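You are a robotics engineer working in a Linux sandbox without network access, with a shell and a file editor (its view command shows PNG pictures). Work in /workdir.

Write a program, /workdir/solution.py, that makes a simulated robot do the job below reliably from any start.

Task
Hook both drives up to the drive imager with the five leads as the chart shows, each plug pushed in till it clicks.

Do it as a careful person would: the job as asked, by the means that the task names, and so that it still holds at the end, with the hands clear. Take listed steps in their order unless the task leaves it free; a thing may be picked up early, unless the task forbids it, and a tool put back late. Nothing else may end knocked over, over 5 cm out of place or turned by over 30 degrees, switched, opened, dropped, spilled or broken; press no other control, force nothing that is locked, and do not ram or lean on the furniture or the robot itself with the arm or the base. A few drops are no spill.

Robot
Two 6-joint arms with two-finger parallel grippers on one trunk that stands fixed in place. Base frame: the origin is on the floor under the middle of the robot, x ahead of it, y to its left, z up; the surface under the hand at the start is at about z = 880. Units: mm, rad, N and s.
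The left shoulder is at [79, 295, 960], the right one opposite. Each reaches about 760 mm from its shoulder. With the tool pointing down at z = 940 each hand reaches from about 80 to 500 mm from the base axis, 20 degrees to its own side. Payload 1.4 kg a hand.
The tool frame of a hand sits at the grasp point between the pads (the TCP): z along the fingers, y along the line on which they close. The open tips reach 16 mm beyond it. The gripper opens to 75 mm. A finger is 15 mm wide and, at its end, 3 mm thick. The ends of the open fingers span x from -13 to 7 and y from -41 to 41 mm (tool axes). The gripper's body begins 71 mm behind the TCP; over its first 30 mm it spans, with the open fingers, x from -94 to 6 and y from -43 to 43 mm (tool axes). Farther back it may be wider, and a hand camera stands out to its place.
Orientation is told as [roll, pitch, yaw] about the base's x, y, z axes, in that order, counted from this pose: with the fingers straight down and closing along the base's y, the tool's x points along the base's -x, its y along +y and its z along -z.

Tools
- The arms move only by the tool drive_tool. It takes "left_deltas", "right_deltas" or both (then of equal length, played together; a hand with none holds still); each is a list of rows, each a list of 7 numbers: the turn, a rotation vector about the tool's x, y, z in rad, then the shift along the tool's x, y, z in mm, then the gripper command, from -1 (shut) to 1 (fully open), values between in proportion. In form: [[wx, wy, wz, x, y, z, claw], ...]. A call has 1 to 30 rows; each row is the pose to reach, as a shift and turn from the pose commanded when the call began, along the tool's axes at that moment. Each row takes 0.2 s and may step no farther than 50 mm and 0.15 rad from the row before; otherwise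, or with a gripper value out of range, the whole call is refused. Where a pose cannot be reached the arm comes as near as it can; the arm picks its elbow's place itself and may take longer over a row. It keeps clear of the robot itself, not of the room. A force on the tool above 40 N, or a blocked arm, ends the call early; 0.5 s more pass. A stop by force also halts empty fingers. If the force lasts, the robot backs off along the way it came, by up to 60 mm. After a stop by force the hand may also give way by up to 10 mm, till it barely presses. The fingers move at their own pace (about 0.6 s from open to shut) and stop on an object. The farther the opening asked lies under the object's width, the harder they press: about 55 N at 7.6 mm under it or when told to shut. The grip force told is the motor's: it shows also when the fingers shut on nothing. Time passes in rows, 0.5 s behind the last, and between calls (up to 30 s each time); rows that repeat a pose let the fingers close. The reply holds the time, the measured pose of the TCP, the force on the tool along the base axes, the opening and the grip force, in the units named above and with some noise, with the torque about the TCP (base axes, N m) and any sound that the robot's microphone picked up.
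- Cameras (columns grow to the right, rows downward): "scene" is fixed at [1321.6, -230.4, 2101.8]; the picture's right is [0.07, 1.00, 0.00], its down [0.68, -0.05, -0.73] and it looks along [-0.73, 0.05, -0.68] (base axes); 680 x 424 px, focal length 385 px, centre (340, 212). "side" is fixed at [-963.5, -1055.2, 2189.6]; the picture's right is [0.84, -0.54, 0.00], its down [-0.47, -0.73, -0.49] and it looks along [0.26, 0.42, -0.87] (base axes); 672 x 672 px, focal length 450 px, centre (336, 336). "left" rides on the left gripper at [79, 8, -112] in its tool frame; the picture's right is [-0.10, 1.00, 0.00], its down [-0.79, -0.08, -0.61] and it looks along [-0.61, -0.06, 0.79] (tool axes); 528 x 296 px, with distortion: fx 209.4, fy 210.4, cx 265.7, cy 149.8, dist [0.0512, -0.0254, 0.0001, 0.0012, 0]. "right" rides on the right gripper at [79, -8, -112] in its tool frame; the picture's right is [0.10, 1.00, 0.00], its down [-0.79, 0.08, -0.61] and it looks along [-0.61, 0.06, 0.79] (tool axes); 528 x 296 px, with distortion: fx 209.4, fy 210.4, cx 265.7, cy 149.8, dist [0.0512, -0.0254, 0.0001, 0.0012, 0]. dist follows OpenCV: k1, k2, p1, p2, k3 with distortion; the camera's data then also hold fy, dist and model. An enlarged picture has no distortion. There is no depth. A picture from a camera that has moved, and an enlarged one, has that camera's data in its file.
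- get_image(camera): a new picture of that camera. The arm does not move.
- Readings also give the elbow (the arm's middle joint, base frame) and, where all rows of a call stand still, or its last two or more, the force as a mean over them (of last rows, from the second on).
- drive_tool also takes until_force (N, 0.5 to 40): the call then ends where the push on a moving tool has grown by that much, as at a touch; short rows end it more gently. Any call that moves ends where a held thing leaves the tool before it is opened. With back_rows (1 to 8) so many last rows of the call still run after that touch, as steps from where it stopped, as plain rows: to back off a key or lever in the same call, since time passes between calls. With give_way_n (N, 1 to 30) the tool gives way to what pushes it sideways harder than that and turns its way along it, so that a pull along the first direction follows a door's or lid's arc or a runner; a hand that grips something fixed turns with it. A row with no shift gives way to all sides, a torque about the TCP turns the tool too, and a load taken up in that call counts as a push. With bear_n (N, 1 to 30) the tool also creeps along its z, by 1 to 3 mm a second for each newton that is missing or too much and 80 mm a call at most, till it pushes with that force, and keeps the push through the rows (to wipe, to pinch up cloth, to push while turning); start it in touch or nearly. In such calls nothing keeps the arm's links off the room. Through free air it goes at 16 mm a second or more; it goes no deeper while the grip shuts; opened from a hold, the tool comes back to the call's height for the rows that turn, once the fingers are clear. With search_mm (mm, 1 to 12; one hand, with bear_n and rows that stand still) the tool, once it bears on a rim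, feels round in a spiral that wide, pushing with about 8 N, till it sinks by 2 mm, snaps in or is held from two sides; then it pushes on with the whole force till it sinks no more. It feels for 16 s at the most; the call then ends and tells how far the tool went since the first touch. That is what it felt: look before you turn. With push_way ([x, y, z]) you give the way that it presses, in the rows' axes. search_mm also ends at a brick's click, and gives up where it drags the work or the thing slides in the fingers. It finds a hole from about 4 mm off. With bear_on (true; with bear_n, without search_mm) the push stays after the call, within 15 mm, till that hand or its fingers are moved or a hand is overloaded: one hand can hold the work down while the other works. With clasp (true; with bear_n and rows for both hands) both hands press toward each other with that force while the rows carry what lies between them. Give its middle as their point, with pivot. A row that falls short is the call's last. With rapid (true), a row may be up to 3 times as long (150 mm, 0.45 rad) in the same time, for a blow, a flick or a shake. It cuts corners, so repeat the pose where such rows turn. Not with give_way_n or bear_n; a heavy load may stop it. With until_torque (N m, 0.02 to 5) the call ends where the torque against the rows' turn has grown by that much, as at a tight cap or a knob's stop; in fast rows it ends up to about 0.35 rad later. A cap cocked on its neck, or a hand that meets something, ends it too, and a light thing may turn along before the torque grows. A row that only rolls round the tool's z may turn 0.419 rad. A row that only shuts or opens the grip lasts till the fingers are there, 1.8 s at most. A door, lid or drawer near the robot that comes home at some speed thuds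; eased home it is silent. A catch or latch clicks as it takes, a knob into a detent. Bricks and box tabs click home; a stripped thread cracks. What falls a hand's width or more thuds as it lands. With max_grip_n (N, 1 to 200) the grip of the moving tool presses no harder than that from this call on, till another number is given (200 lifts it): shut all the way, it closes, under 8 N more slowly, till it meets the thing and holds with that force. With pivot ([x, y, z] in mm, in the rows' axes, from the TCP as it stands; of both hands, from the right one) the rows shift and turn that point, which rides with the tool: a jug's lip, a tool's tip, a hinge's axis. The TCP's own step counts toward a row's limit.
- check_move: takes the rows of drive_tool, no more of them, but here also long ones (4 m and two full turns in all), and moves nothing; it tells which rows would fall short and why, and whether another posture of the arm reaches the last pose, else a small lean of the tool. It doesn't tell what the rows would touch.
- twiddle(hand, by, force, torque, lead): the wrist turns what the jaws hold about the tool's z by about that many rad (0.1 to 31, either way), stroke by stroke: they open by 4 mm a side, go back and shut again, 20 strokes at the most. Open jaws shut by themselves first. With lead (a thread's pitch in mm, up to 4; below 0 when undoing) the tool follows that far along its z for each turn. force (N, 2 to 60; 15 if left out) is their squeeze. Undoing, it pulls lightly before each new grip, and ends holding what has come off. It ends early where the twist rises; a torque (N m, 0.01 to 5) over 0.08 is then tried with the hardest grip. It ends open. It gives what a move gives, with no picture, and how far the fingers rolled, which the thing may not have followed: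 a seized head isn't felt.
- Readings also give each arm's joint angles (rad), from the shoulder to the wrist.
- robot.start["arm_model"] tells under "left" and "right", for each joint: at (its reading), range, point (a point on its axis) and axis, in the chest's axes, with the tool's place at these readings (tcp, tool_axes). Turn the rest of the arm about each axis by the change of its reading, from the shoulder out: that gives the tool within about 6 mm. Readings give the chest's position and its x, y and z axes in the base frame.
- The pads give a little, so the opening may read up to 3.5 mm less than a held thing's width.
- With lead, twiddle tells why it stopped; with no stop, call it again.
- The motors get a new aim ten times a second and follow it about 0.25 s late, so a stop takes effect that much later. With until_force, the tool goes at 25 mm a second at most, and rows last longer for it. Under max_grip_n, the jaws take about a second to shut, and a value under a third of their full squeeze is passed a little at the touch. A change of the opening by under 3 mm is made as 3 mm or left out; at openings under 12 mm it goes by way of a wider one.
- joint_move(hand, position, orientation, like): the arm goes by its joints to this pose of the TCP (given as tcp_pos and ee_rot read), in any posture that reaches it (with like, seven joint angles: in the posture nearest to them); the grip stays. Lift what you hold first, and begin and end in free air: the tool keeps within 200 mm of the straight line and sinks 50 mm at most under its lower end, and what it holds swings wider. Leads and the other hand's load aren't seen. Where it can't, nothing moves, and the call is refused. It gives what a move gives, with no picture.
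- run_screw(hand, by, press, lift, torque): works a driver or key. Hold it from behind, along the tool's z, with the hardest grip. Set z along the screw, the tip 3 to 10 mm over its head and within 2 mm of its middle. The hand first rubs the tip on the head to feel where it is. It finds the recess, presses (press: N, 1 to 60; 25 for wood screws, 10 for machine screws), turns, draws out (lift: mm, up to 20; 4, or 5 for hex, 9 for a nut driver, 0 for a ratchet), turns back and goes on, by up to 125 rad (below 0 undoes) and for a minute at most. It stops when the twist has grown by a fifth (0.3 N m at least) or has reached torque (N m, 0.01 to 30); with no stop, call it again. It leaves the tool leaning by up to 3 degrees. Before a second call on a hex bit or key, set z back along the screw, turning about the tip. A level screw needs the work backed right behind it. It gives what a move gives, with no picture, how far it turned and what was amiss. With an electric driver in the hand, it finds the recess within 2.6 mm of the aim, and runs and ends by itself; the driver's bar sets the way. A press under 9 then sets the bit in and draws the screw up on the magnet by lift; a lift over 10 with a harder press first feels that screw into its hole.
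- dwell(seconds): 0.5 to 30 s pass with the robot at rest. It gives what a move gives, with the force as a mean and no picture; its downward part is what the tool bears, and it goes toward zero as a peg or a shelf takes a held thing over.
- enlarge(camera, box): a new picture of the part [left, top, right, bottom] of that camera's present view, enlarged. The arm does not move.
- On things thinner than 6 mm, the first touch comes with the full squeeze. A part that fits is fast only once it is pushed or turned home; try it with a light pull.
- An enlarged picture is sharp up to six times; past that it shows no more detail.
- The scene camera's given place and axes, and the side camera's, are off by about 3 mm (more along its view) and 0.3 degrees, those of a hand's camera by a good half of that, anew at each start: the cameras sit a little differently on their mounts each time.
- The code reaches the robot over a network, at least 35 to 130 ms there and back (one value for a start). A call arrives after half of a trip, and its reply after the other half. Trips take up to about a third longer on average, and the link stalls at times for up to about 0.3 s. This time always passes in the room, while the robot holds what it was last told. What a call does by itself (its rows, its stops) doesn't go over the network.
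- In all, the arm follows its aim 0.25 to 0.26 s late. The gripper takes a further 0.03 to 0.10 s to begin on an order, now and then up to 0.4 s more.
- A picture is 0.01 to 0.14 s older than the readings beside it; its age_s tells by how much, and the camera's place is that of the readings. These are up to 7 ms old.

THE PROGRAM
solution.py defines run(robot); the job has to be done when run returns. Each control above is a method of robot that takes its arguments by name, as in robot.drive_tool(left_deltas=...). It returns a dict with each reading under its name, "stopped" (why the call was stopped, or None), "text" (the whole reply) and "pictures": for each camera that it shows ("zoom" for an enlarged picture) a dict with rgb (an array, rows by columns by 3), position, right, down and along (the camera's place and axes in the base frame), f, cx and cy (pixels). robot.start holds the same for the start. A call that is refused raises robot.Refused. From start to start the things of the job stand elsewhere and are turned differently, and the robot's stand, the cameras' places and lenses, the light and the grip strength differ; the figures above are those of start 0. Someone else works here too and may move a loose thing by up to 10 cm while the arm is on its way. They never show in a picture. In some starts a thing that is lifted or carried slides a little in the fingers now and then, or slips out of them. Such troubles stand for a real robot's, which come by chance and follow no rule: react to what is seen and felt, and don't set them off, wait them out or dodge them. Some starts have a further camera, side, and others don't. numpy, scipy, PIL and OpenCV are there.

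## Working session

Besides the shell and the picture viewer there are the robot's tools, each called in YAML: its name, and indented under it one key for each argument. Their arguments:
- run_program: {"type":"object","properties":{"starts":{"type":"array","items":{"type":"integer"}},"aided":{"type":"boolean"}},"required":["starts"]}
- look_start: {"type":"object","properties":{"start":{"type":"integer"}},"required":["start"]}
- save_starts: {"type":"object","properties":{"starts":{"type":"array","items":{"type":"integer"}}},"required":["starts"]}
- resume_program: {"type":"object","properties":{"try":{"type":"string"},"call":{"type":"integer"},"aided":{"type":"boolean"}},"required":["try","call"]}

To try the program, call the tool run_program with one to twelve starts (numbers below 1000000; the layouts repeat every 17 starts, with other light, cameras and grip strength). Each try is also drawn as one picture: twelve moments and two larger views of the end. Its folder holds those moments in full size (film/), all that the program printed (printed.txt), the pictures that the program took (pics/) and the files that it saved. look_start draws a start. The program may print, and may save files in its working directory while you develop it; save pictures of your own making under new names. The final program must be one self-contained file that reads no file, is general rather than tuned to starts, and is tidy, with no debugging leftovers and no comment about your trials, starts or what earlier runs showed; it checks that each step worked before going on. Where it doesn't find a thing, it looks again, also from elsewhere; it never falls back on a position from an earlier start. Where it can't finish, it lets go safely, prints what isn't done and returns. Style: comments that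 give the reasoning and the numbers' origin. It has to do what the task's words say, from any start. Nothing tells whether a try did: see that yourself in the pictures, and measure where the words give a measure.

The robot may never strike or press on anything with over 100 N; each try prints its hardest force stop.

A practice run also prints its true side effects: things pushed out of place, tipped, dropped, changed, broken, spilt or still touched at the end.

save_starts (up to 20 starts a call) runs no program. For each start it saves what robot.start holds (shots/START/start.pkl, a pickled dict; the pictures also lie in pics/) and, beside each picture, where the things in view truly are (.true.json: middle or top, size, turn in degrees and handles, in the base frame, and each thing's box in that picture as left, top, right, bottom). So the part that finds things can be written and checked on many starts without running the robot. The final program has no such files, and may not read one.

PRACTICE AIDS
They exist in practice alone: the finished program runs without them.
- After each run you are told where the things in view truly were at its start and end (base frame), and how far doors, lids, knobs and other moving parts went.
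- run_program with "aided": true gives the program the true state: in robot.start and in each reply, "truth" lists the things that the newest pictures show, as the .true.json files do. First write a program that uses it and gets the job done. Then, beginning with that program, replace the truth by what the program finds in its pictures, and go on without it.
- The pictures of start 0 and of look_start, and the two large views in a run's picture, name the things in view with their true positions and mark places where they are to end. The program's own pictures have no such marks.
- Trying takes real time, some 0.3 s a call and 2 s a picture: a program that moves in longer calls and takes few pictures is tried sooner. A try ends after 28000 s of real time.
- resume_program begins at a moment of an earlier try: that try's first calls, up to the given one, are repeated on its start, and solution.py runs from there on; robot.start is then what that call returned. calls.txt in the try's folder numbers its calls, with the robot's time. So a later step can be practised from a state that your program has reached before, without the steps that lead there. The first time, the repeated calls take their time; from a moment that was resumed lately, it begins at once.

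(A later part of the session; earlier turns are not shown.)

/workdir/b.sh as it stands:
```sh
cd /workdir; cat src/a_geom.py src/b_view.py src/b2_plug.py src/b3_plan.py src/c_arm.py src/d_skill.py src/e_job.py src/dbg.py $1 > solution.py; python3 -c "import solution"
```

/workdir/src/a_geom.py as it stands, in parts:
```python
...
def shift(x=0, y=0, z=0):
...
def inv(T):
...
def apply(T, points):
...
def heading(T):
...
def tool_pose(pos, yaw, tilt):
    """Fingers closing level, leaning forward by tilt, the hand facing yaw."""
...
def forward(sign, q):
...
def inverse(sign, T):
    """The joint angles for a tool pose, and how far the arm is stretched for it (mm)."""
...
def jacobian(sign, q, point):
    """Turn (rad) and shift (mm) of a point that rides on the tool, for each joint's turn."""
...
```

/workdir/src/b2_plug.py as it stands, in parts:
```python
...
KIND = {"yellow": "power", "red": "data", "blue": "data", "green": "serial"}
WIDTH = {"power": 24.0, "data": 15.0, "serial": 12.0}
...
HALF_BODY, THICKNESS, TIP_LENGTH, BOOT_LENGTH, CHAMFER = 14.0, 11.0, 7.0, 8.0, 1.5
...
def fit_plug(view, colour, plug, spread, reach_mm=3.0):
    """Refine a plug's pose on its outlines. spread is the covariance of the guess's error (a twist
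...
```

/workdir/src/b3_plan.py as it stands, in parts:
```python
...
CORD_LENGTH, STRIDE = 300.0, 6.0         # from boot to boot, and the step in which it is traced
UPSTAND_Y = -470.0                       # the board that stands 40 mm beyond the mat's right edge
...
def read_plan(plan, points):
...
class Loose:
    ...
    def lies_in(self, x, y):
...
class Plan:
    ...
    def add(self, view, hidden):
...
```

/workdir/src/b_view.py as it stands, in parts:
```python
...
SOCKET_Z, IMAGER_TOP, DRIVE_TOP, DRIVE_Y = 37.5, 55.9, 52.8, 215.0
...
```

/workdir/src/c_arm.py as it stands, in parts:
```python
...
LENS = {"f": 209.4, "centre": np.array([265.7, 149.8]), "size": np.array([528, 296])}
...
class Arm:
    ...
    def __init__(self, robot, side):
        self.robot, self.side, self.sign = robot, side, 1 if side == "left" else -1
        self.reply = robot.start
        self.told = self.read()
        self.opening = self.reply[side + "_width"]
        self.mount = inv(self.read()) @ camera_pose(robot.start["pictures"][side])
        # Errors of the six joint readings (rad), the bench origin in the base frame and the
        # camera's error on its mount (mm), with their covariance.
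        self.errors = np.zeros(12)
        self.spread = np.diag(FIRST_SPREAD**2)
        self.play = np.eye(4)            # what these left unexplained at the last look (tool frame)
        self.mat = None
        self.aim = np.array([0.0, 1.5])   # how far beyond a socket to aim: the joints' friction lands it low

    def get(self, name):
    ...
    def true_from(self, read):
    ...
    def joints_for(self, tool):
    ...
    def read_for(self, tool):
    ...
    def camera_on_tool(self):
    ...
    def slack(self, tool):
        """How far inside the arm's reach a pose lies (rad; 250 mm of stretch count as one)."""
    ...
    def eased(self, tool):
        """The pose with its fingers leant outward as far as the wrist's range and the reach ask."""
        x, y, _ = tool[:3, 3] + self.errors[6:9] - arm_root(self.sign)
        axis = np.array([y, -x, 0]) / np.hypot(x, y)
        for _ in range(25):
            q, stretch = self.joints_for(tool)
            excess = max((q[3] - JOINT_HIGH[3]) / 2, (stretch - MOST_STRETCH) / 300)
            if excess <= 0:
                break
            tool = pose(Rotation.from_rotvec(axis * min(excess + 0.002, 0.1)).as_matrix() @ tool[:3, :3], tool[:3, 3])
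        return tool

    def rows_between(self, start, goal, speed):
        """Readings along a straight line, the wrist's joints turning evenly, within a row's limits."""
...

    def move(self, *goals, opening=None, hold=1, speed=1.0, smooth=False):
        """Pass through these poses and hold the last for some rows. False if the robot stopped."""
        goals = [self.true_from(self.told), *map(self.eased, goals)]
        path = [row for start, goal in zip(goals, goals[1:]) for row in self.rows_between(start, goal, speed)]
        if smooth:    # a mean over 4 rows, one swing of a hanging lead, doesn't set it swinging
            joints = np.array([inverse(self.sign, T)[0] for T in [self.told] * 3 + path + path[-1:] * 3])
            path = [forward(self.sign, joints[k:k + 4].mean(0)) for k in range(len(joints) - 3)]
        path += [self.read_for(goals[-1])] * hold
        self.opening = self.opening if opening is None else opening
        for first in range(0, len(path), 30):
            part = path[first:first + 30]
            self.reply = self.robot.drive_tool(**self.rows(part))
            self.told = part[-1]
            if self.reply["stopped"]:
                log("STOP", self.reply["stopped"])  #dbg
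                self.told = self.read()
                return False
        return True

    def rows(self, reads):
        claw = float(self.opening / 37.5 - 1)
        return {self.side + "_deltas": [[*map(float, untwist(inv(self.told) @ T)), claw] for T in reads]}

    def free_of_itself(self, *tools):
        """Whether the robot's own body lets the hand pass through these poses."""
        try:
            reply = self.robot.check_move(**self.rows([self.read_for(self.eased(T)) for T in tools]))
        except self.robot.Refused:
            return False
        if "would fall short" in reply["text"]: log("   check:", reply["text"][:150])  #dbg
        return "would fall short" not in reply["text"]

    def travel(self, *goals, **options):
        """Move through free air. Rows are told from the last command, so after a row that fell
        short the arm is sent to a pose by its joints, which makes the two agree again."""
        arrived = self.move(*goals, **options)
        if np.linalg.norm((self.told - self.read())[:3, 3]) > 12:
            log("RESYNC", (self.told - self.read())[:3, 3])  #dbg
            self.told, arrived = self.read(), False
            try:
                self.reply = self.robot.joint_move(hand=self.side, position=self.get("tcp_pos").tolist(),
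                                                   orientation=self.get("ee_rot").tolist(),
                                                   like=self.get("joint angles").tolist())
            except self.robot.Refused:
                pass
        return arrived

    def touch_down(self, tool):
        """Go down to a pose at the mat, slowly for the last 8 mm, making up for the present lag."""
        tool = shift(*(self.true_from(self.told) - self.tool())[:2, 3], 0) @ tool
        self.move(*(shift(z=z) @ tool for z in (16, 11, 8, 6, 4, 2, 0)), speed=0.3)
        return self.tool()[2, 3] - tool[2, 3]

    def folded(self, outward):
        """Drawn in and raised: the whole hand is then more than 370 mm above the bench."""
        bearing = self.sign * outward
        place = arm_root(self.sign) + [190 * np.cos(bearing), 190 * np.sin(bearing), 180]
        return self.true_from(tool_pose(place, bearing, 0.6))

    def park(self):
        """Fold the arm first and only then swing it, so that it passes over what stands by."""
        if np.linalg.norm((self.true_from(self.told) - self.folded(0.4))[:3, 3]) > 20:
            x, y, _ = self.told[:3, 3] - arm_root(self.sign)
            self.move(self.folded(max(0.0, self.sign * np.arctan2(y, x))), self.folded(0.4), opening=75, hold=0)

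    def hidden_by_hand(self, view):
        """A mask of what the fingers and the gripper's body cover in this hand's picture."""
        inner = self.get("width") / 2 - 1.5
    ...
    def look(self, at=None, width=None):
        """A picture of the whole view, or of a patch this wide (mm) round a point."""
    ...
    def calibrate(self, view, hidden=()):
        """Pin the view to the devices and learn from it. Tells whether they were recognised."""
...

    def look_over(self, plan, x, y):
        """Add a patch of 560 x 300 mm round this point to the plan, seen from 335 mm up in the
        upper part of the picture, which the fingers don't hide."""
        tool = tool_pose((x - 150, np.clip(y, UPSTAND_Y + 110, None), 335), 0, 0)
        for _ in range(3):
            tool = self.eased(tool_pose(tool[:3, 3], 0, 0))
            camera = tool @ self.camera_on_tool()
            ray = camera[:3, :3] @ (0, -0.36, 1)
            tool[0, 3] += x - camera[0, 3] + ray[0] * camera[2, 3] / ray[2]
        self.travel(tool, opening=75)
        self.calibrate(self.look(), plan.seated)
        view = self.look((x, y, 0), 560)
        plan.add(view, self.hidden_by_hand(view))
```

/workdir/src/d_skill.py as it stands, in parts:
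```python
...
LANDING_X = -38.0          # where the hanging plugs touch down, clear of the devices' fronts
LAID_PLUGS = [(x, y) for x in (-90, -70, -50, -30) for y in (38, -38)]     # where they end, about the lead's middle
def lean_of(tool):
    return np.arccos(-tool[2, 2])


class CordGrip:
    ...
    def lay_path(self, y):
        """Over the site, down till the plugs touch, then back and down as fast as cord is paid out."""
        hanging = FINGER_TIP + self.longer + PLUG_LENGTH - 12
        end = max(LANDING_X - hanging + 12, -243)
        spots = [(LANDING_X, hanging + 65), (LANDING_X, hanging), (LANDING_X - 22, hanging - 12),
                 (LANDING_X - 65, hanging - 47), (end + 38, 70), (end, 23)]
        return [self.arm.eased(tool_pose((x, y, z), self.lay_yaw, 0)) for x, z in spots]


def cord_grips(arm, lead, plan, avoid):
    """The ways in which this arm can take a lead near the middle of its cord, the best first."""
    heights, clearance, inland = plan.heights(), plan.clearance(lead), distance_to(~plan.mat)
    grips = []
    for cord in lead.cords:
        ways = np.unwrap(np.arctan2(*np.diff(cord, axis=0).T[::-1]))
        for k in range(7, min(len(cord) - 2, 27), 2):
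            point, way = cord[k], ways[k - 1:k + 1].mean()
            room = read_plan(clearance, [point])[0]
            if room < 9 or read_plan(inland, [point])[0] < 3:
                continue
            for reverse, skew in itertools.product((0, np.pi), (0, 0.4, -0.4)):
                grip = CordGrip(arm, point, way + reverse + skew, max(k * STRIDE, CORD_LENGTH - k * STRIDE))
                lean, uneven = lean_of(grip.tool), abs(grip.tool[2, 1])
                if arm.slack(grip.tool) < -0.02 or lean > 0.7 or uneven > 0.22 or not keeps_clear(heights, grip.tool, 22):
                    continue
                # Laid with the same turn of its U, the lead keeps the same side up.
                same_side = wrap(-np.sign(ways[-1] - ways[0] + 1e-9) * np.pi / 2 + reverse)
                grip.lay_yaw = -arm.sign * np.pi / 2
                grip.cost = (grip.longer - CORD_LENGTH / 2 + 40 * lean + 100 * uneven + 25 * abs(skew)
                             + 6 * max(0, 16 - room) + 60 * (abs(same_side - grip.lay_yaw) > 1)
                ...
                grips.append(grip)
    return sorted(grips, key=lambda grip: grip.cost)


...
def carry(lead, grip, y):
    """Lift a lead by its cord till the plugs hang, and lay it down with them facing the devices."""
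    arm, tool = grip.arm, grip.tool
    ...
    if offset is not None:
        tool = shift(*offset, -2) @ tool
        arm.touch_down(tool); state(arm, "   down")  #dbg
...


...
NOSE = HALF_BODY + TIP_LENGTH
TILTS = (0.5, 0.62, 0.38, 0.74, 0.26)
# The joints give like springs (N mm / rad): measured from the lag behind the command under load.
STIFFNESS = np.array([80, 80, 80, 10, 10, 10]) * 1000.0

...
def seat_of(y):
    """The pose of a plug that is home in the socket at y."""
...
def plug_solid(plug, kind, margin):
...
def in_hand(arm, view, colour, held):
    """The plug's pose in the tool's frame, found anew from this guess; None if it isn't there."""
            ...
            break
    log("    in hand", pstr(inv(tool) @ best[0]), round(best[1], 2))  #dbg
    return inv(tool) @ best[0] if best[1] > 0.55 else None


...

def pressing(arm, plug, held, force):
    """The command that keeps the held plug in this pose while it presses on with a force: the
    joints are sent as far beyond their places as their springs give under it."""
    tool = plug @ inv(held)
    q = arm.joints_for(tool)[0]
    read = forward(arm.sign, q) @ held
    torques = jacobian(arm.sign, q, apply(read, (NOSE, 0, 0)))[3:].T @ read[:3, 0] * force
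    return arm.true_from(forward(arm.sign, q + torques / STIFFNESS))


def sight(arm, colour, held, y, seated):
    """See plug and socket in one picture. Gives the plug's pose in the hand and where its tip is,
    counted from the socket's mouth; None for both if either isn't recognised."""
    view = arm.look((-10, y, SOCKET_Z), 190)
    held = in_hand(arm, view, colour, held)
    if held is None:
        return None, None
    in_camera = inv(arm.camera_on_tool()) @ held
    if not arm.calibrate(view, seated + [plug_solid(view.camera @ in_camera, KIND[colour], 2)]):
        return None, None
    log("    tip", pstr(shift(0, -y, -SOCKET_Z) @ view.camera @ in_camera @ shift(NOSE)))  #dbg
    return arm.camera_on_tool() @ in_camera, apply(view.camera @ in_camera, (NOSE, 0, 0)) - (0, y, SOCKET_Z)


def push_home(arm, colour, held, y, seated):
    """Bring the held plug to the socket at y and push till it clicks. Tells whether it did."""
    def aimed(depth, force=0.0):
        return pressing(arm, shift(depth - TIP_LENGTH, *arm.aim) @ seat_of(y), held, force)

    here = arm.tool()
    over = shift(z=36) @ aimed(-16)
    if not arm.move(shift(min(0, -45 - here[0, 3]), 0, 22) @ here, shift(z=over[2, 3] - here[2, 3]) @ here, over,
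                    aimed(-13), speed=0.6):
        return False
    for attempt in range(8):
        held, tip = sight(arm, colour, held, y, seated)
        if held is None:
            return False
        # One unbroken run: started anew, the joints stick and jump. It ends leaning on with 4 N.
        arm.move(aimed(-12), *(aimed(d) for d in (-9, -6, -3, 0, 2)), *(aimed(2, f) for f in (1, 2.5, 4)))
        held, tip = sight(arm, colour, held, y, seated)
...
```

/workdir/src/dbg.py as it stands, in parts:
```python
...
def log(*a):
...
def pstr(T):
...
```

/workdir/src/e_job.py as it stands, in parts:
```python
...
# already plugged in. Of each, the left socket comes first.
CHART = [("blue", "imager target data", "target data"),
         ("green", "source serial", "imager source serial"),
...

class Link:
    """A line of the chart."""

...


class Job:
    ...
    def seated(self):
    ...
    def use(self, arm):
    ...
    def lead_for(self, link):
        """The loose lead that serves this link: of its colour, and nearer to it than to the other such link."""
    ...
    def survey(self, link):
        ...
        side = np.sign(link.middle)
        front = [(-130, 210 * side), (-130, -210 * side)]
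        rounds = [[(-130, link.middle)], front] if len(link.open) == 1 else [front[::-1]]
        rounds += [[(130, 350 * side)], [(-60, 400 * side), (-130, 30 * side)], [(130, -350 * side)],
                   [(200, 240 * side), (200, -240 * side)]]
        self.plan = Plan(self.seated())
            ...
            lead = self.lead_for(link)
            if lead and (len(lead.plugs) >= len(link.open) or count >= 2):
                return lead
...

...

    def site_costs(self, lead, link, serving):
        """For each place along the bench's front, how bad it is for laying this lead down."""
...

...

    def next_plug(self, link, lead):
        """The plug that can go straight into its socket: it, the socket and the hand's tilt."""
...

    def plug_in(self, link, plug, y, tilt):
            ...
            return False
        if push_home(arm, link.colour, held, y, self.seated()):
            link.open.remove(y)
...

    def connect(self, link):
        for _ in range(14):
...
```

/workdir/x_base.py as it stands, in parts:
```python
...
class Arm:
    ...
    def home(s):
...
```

View /workdir/v/m.png

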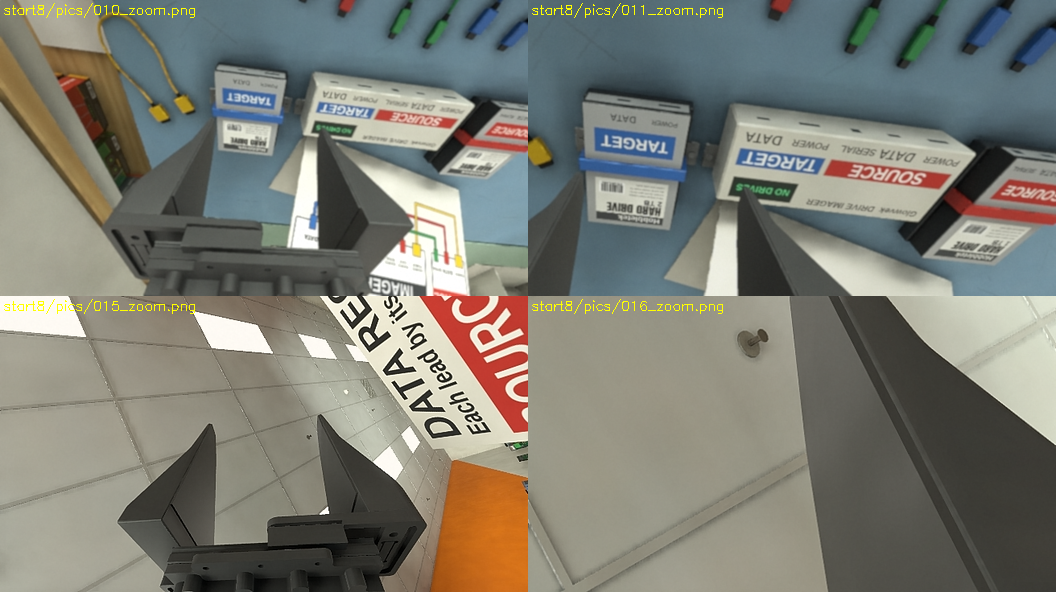

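```bash
cd /workdir && python3 - <<'E'
import re
p='src/c_arm.py'; s=open(p).read()
def sub(a,b):
    global s
    assert s.count(a)==1,(s.count(a),a); s=s.replace(a,b)
sub("""        self.told = self.read()
        self.opening =""","""        self.told, self.in_step = self.read(), True     # the last command, and whether it is known exactly
        self.opening =""")
sub("""        self.aim = np.array([0.0, 1.5])   # how far beyond a socket to aim: the joints' friction lands it low
""","""        self.aim = np.array([0.0, 0.7])  # how far beside a socket to aim: the joints' friction lands a plug low
""")
sub("for _ in range(25):\n            q, stretch","for _ in range(12):\n            q, stretch")
a=s.index("    def move(self"); b=s.index("    def rows(self")
s=s[:a]+'''    def move(self, *goals, opening=None, hold=1, speed=1.0, smooth=False):
        """Pass through these poses and hold the last for some rows. False if the arm didn't get there."""
        goals = [self.true_from(self.told), *map(self.eased, goals)]
        if any(self.slack(goal) < -0.08 for goal in goals[1:]):
            log("OUT OF REACH", [round(self.slack(goal), 2) for goal in goals], pstr(goals[-1]))  #dbg
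            return False
        path = [row for start, goal in zip(goals, goals[1:]) for row in self.rows_between(start, goal, speed)]
        if smooth:    # a mean over 4 rows, one swing of a hanging lead, doesn't set it swinging
            joints = np.array([inverse(self.sign, T)[0] for T in [self.told] * 3 + path + path[-1:] * 3])
            path = [forward(self.sign, joints[k:k + 4].mean(0)) for k in range(len(joints) - 3)]
        self.opening = self.opening if opening is None else opening
        return self.drive(path + [self.read_for(goals[-1])] * hold)

    def drive(self, reads, **options):
        """Send a row for each of these readings. False if the robot stopped or refused."""
        for first in range(0, len(reads), 30):
            part = reads[first:first + 30]
            try:
                self.reply = self.robot.drive_tool(**self.rows(part), **options)
            except self.robot.Refused as e:
                log("REFUSED", e)  #dbg
                return False
            self.told = part[-1]
            if self.reply["stopped"]:
                log("STOP", self.reply["stopped"])  #dbg
                self.told, self.in_step = self.read(), False
                return False
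        return True

'''+s[b:]
a=s.index("    def travel(self"); b=s.index("    def folded(self")
s=s[:a]+'''    def travel(self, *goals, **options):
        """Move into free air. Rows count from the last command, which isn't known after a stop or
        a row that fell short: a move by the joints to where the hand is makes it known again."""
        arrived = self.move(*goals, **options)
        if np.linalg.norm((self.told - self.read())[:3, 3]) > 16:
            log("FELL SHORT", (self.told - self.read())[:3, 3])  #dbg
            self.told, self.in_step, arrived = self.read(), False, False
        if not self.in_step and self.tool()[2, 3] > 70:
            log("RESYNC", (self.told - self.read())[:3, 3])  #dbg
            self.told = self.read()
            try:
                self.reply = self.robot.joint_move(hand=self.side, position=self.get("tcp_pos").tolist(),
                                                   orientation=self.get("ee_rot").tolist(),
                                                   like=self.get("joint angles").tolist())
                self.in_step = not self.reply["stopped"]
            except self.robot.Refused:
                pass
        return arrived

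    def touch_down(self, tool):
        """Go down to a pose at the mat, slowly at the end, and make up for the joints' friction,
        which leaves the hand up to 10 mm behind its command. Tells how far above the pose it is."""
        lag = (self.true_from(self.told) - self.tool())[:3, 3]
        aim = shift(*lag[:2], np.clip(lag[2], -4, 0)) @ tool
        self.move(*(shift(z=z) @ aim for z in (16, 11, 8, 6, 4, 2, 0)), speed=0.3)
        for _ in range(2):
            short = self.tool()[2, 3] - tool[2, 3]
            log("    short", round(short, 1), (self.tool() - tool)[:2, 3], "lag", lag, "F", self.get("wrist_force"))  #dbg
            if short < 1.5 or self.reply["stopped"]:
                break
            aim = shift(z=-min(short, 4.0)) @ aim
            self.move(aim, speed=0.05)
        return self.tool()[2, 3] - tool[2, 3]

'''+s[b:]
a=s.index("    def look_over(self")
s=s[:a]+'''    def look_over(self, plan, x, y):
        """Add a patch of 560 x 300 mm round this point to the plan. It is seen in the upper half of
        the picture, which the fingers don't hide; 260 mm is as high as they can point straight down."""
        for back in np.arange(x - 70, -210, -10):
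            tool = self.eased(tool_pose((back, max(y, UPSTAND_Y + 110), 260), 0, 0))
            camera = tool @ self.camera_on_tool()
            ray = camera[:3, :3] @ (0, -LENS["centre"][1] / LENS["f"], 1)
            if camera[0, 3] - ray[0] * camera[2, 3] / ray[2] < x - 130:
                break
        self.travel(tool, opening=75)
        self.calibrate(self.look(), plan.seated)
        view = self.look((x, y, 0), 560)
        plan.add(view, self.hidden_by_hand(view))
'''
open(p,'w').write(s)

p='src/d_skill.py'; s=open(p).read()
sub("np.arccos(-tool[2, 2])","np.arccos(np.clip(-tool[2, 2], -1, 1))")
sub("end = max(LANDING_X - hanging + 12, -243)","end = -222 + 0.6 * max(0, self.longer - 180)      # a short end sticks out and lands beside the hand")
sub("""(LANDING_X - 65, hanging - 47), (end + 38, 70), (end, 23)]""","""(LANDING_X - 65, hanging - 47), (end + 38, 70), (end, 21)]""")
sub("tool = shift(*offset, -2) @ tool","tool = shift(*offset, 1) @ tool")
a=s.index("def pressing(")
s=s[:a]+'''def pressing(arm, plug, held, force):
    """The command (as a reading) that keeps the held plug in this pose while it presses on with a
    force: the joints are sent as far beyond their places as their springs give under it."""
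    q = arm.joints_for(plug @ inv(held))[0]
    read = forward(arm.sign, q) @ held
    torques = jacobian(arm.sign, q, apply(read, (NOSE, 0, 0)))[3:].T @ read[:3, 0] * force
    return forward(arm.sign, q + torques / STIFFNESS)


class Insertion:
    """Brings a held plug to the socket at y and pushes it home."""

    def __init__(self, arm, colour, held, y, seated):
        self.arm, self.colour, self.held, self.y, self.seated = arm, colour, held, y, seated
        self.depth = self.miss = None

    def goal(self, depth):
        return shift(depth - TIP_LENGTH, *self.arm.aim) @ seat_of(self.y)

    def tool_at(self, depth):
        return self.goal(depth) @ inv(self.held)

    def press(self, *forces):
        return [pressing(self.arm, self.goal(2), self.held, force) for force in forces]

    def sight(self):
        """See plug and socket in one picture; False if either isn't recognised. The plug's distance
        from the camera is unsure by 2 mm, so the miss is where the ray to its tip meets the device."""
        arm, mouth = self.arm, np.array([0, self.y, SOCKET_Z])
        view = arm.look(mouth - (10, 0, 0), 190)
        held = in_hand(arm, view, self.colour, self.held)
        if held is None:
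            return False
        in_camera = inv(arm.camera_on_tool()) @ held
        if not arm.calibrate(view, self.seated + [plug_solid(view.camera @ in_camera, KIND[self.colour], 2)]):
            return False
        self.held = arm.camera_on_tool() @ in_camera
        tip = apply(view.camera @ in_camera, (NOSE, 0, 0))
        ray = tip - view.camera[:3, 3]
        self.depth, self.miss = tip[0], (tip - ray * (tip[0] - 0.7) / ray[0] - mouth)[1:]
        log("    tip", pstr(shift(*-mouth) @ view.camera @ in_camera @ shift(NOSE)), "miss", self.miss, "aim", arm.aim, "tcp", arm.get("tcp_pos"))  #dbg
        return True

    def entered(self):
        return self.depth > -2.5 and np.abs(self.miss).max() < 1.4

    def pulse(self, force):
        """One firm push; tells whether the plug clicked. It is kept under a second, after which the
        robot takes itself for blocked, and a rapid row allows for 12 N."""
        ramp = list(np.linspace(8, force, 1 + int(np.ceil((force - 8) / 12))))
        self.arm.drive(self.press(*ramp, *ramp[::-1], 4), rapid=True)
        log("   push", force, self.arm.reply.get("heard"))  #dbg
        return "snap" in str(self.arm.reply.get("heard"))

    def back_off(self):
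        """Draw the plug back to 13 mm before the socket, with a pull if it has entered."""
        if self.entered():
            self.arm.drive(self.press(0, -4, -8, -8, -4), rapid=True)
        return self.arm.move(self.tool_at(-22), self.tool_at(-13), speed=0.6)

    def run(self):
        """Tells whether the plug is home."""
        arm, here = self.arm, self.arm.tool()
        over = shift(z=36) @ self.tool_at(-16)
        if not arm.move(shift(min(0, -45 - here[0, 3]), 0, 22) @ here, shift(z=over[2, 3] - here[2, 3]) @ here, over,
                        self.tool_at(-13), speed=0.6):
            return False
        for _ in range(7):
            if not self.sight():
                return False
            # One unbroken run: started anew, the joints stick and jump. It ends leaning on with 4 N.
            rows = arm.rows_between(arm.true_from(arm.told), self.tool_at(-12), 0.5)
            arm.drive(rows + [arm.read_for(self.tool_at(d)) for d in (-9, -6, -3, 0, 2)] + self.press(1, 2.5, 4, 4))
            if not self.sight():
                return False
            for force in PUSHES:
                if not self.entered():
                    break
                if self.pulse(force):
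                    self.sight()  #dbg
                    return True
                if not self.sight():
                    return False
            if not self.entered():
                arm.aim = arm.aim - 0.7 * np.clip(self.miss, -4, 4)
            if not self.back_off():
                return False
        return False


def let_go(arm, kind):
    """Stop pressing, open a little, since other plugs are near, and rise."""
    here = arm.tool()
    arm.move(here, hold=0)
    arm.move(opening=WIDTH[kind] + 10, hold=3)
    arm.travel(shift(-2, 0, 20) @ here, shift(-20, 0, 70) @ here, speed=0.6)


def put_back(arm, kind, tool):
    """Set the held plug down where the hand took it, in this pose, and rise."""
    if arm.get("width") > 1:
        here = arm.tool()
        arm.move(shift(-25, 0, 0) @ here, shift(-25, 0, 40) @ here, shift(z=70) @ tool, shift(z=25) @ tool, speed=0.6)
        arm.touch_down(shift(z=3) @ tool)
    let_go(arm, kind)
'''
sub("TILTS = (0.5, 0.62, 0.38, 0.74, 0.26)\n","TILTS = (0.5, 0.62, 0.38, 0.74, 0.26)\nPUSHES = (18, 26, 32, 38)            # N; the robot stops at 40\n")
sub("""    log("    in hand", pstr""","""    if best[1] > 0.55:      # the first fit is held back by the guess
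        best = fit_plug(view, colour, best[0], np.diag(np.array([0.04, 0.08, 0.04, 2, 1, 2]) ** 2), 1.5)
    log("    in hand", pstr""")
open(p,'w').write(s)

p='src/e_job.py'; s=open(p).read()
a=s.index("CHART = ["); b=s.index("class Link")
s=s[:a]+'''CHART = [("green", "source serial", "imager source serial"),
         ("yellow", "source power", "imager source power"),
         ("red", "source data", "imager source data"),
         ("blue", "imager target data", "target data"),
         ("yellow", "imager target power", "target power")]


'''+s[b:]
sub("""        front = [(-130, 210 * side), (-130, -210 * side)]
""","""        front = [(-130, 200 * side), (-130, -200 * side)]
""")
sub("""                   [(200, 240 * side), (200, -240 * side)]]""","""                   [(170, 250 * side), (170, -250 * side)]]""")
sub("""            if lead and (len(lead.plugs) >= len(link.open) or count >= 2):""","""            whole = lead and (len(link.open) == 1 or len(lead.plugs) == 2 and len(lead.cords[0]) * STRIDE > 200)
            if whole or lead and count >= 2:""")
a=s.index("    def site_costs"); b=s.index("    def next_plug")
s=s[:a]+'''    def link_for(self, lead, serving):
        if lead is self.lead_for(serving):
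            return serving
        links = [link for link in self.links if link.colour == lead.colour and link.open]
        return min(links, key=lambda link: (link is serving, abs(link.middle - lead.middle[1])))

    def site_costs(self, lead, serving):
        """For each place along the bench's front, how bad it is for laying this lead down."""
        def harm(to):
            """Of hindering another link: the one that is being served, an earlier or a later one."""
            return 2000 if to is serving else 500 if to in self.links[:self.links.index(link)] else 120

        link, clearance, sites = self.link_for(lead, serving), self.plan.clearance(lead), {}
        for y in np.arange(UPSTAND_Y + 110, 420, 6):
            cost = max(link.sockets[1] + 20 - y, y - link.sockets[0] + 20, 0) + 0.1 * abs(y - link.middle)
            room = read_plan(clearance, np.add(LAID_PLUGS, (0, y))).min() - WIDTH[link.kind] / 2
            cost = (cost + 0.3 * max(0, 26 - room) ** 2) * (1 if link is serving else 0.3)
            cost += sum(harm(self.link_for(other, serving)) for other in self.loose
                        if other is not lead and other.lies_in((-245, -10), (y - 60, y + 60)))
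            if link is not serving:
                cost += sum(harm(other) / 3 for other in self.links[:self.links.index(link)] + [serving] * 2
                            if other.open and other.zone[0] - 60 < y < other.zone[1] + 60)
            sites[y] = cost
        return sites

    def move_lead(self, lead, serving):
        """Carry a lead toward its sockets, or out of the way of the link that is being served."""
        sites = sorted(self.site_costs(lead, serving).items(), key=lambda site: site[1])
        options = []
        for arm in self.arms:
            for grip in cord_grips(arm, lead, self.plan, self.avoid):
                chosen = []
                for y, cost in sites:
                    if len(chosen) < 3 and all(abs(y - other) > 50 for other in chosen):
                        path = grip.lay_path(y)
                        if all(arm.slack(T) > -0.02 and lean_of(T) < 0.75 for T in path):
                            chosen.append(y)
                            options.append((cost + grip.cost + 40 * lean_of(path[1]), grip, y))
        barred = set()
        for cost, grip, y in sorted(options, key=lambda option: option[0]):
            if grip in barred:
                continue
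            arm = self.use(grip.arm)
            if not arm.free_of_itself(shift(z=130) @ grip.tool, grip.tool):
                barred.add(grip)
            elif arm.free_of_itself(*grip.lay_path(y)):
                log("CARRY", lead.colour, lead.middle, "by", arm.side, "at", grip.point, "longer", grip.longer, "lean", round(lean_of(grip.tool), 2), "to", y, "cost", round(grip.cost), round(cost))  #dbg
                if not carry(lead, grip, y):
                    log("  CARRY FAILED")  #dbg
                    self.avoid.append(grip.point)
                return True
        log("NO CARRY", lead.colour, lead.middle, len(options))  #dbg
        return False

'''+s[b:]
a=s.index("        if push_home("); b=s.index("    def connect")
s=s[:a]+'''        taken = arm.tool()
        if Insertion(arm, link.colour, held, y, self.seated()).run():
            link.open.remove(y)
            let_go(arm, link.kind)
            return True
        log("  PUSH FAILED")  #dbg
        put_back(arm, link.kind, taken)
        return False

'''+s[b:]
open(p,'w').write(s)

p='src/d_skill.py'; s=open(p).read()
sub("""    return sorted(grips, key=lambda grip: grip.cost)
""","""    # Grips at much the same place and turn stand or fall together, so one of each will do.
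    distinct = {}
    for grip in sorted(grips, key=lambda grip: grip.cost):
        distinct.setdefault((*np.round(grip.point / 30), np.round(heading(grip.tool) / 1.2)), grip)
    return list(distinct.values())[:10]
""")
open(p,'w').write(s)
E
sh b.sh
```

```text
(no output)
```

run_program:
  starts: [1,8]

```text
start 1: the program ran to its end; ended at 1292 s after 885 calls; force stops 4, the hardest at 47 N; side effects: none; picture: runs/022_start1/film.png
truly, at the start (base frame, mm): red data lead middle [283.0, -25.0, 743.0]; red data plug middle [379.0, -31.0, 745.0], turned -110.0 degrees; red data plug middle [359.0, -84.0, 745.0], turned -110.0 degrees; yellow power lead middle [358.0, 404.0, 743.0]; yellow power plug middle [449.0, 370.0, 745.0], turned -127.0 degrees; yellow power plug middle [415.0, 325.0, 745.0], turned -127.0 degrees; green serial lead middle [287.0, 68.0, 743.0]; green serial plug middle [379.0, 98.0, 745.0], turned -88.0 degrees; green serial plug middle [380.0, 42.0, 745.0], turned -88.0 degrees; yellow power lead middle [463.0, -304.0, 743.0]; yellow power plug middle [556.0, -278.0, 745.0], turned -91.0 degrees; yellow power plug middle [555.0, -334.0, 745.0], turned -91.0 degrees; blue data lead middle [286.0, 173.0, 743.0]; blue data plug middle [379.0, 197.0, 745.0], turned -92.0 degrees; blue data plug middle [377.0, 141.0, 745.0], turned -92.0 degrees
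truly, at the end (base frame, mm): red data lead middle [381.0, 190.0, 765.0]; red data plug middle [466.0, 275.0, 776.0], turned -90.0 degrees; red data plug middle [466.0, 108.0, 776.0], turned -89.0 degrees; yellow power lead middle [381.0, 241.0, 758.0]; yellow power plug middle [466.0, 314.0, 776.0], turned -89.0 degrees; yellow power plug middle [466.0, 155.0, 776.0], turned -92.0 degrees; green serial lead middle [436.0, 130.0, 798.0]; green serial plug middle [466.0, 241.0, 776.0], turned -86.0 degrees; green serial plug middle [466.0, 68.0, 776.0], turned -90.0 degrees; yellow power lead middle [380.0, -51.0, 759.0]; yellow power plug middle [466.0, 19.0, 776.0], turned -89.0 degrees; yellow power plug middle [466.0, -120.0, 776.0], turned -90.0 degrees; blue data lead middle [379.0, -102.0, 760.0]; blue data plug middle [466.0, -164.0, 776.0], turned 90.0 degrees; blue data plug middle [466.0, -28.0, 776.0], turned 93.0 degrees

start 8: the program ran to its end; ended at 1431 s after 892 calls; force stops 2, the hardest at 43 N; side effects: none; picture: runs/022_start8/film.png
truly, at the start (base frame, mm): red data lead middle [285.0, -96.0, 743.0]; red data plug middle [380.0, -84.0, 745.0], turned -100.0 degrees; red data plug middle [371.0, -139.0, 745.0], turned -100.0 degrees; yellow power lead middle [393.0, 377.0, 743.0]; yellow power plug middle [465.0, 442.0, 745.0], turned -65.0 degrees; yellow power plug middle [489.0, 391.0, 745.0], turned -65.0 degrees; green serial lead middle [309.0, 32.0, 743.0]; green serial plug middle [403.0, 49.0, 745.0], turned -96.0 degrees; green serial plug middle [397.0, -6.0, 745.0], turned -96.0 degrees; yellow power lead middle [495.0, -385.0, 743.0]; yellow power plug middle [565.0, -318.0, 745.0],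 turned -63.0 degrees; yellow power plug middle [590.0, -367.0, 745.0], turned -63.0 degrees; blue data lead middle [297.0, 144.0, 743.0]; blue data plug middle [392.0, 158.0, 745.0], turned -99.0 degrees; blue data plug middle [384.0, 103.0, 745.0], turned -99.0 degrees; laser printer cord middle [584.0, -616.0, 937.0]
truly, at the end (base frame, mm): red data lead middle [344.0, 229.0, 755.0]; red data plug middle [466.0, 225.0, 776.0], turned -90.0 degrees; red data plug middle [373.0, 153.0, 749.0], turned -123.0 degrees; yellow power lead middle [381.0, 184.0, 759.0]; yellow power plug middle [466.0, 264.0, 776.0], turned -90.0 degrees; yellow power plug middle [466.0, 105.0, 776.0], turned -90.0 degrees; green serial lead middle [400.0, 110.0, 758.0]; green serial plug middle [464.0, 193.0, 775.0], turned -94.0 degrees; green serial plug middle [466.0, 18.0, 776.0], turned -91.0 degrees; yellow power lead middle [375.0, -28.0, 766.0]; yellow power plug middle [464.0, -30.0, 775.0], turned 90.0 degrees; yellow power plug middle [377.0, -119.0, 746.0], turned 9.0 degrees; blue data lead middle [380.0, -138.0, 756.0]; blue data plug middle [466.0, -77.0, 774.0], turned -90.0 degrees; blue data plug middle [466.0, -214.0, 776.0], turned -91.0 degrees; plug-in power module middle [320.0, 573.0, 763.0], turned -90.0 degrees
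```

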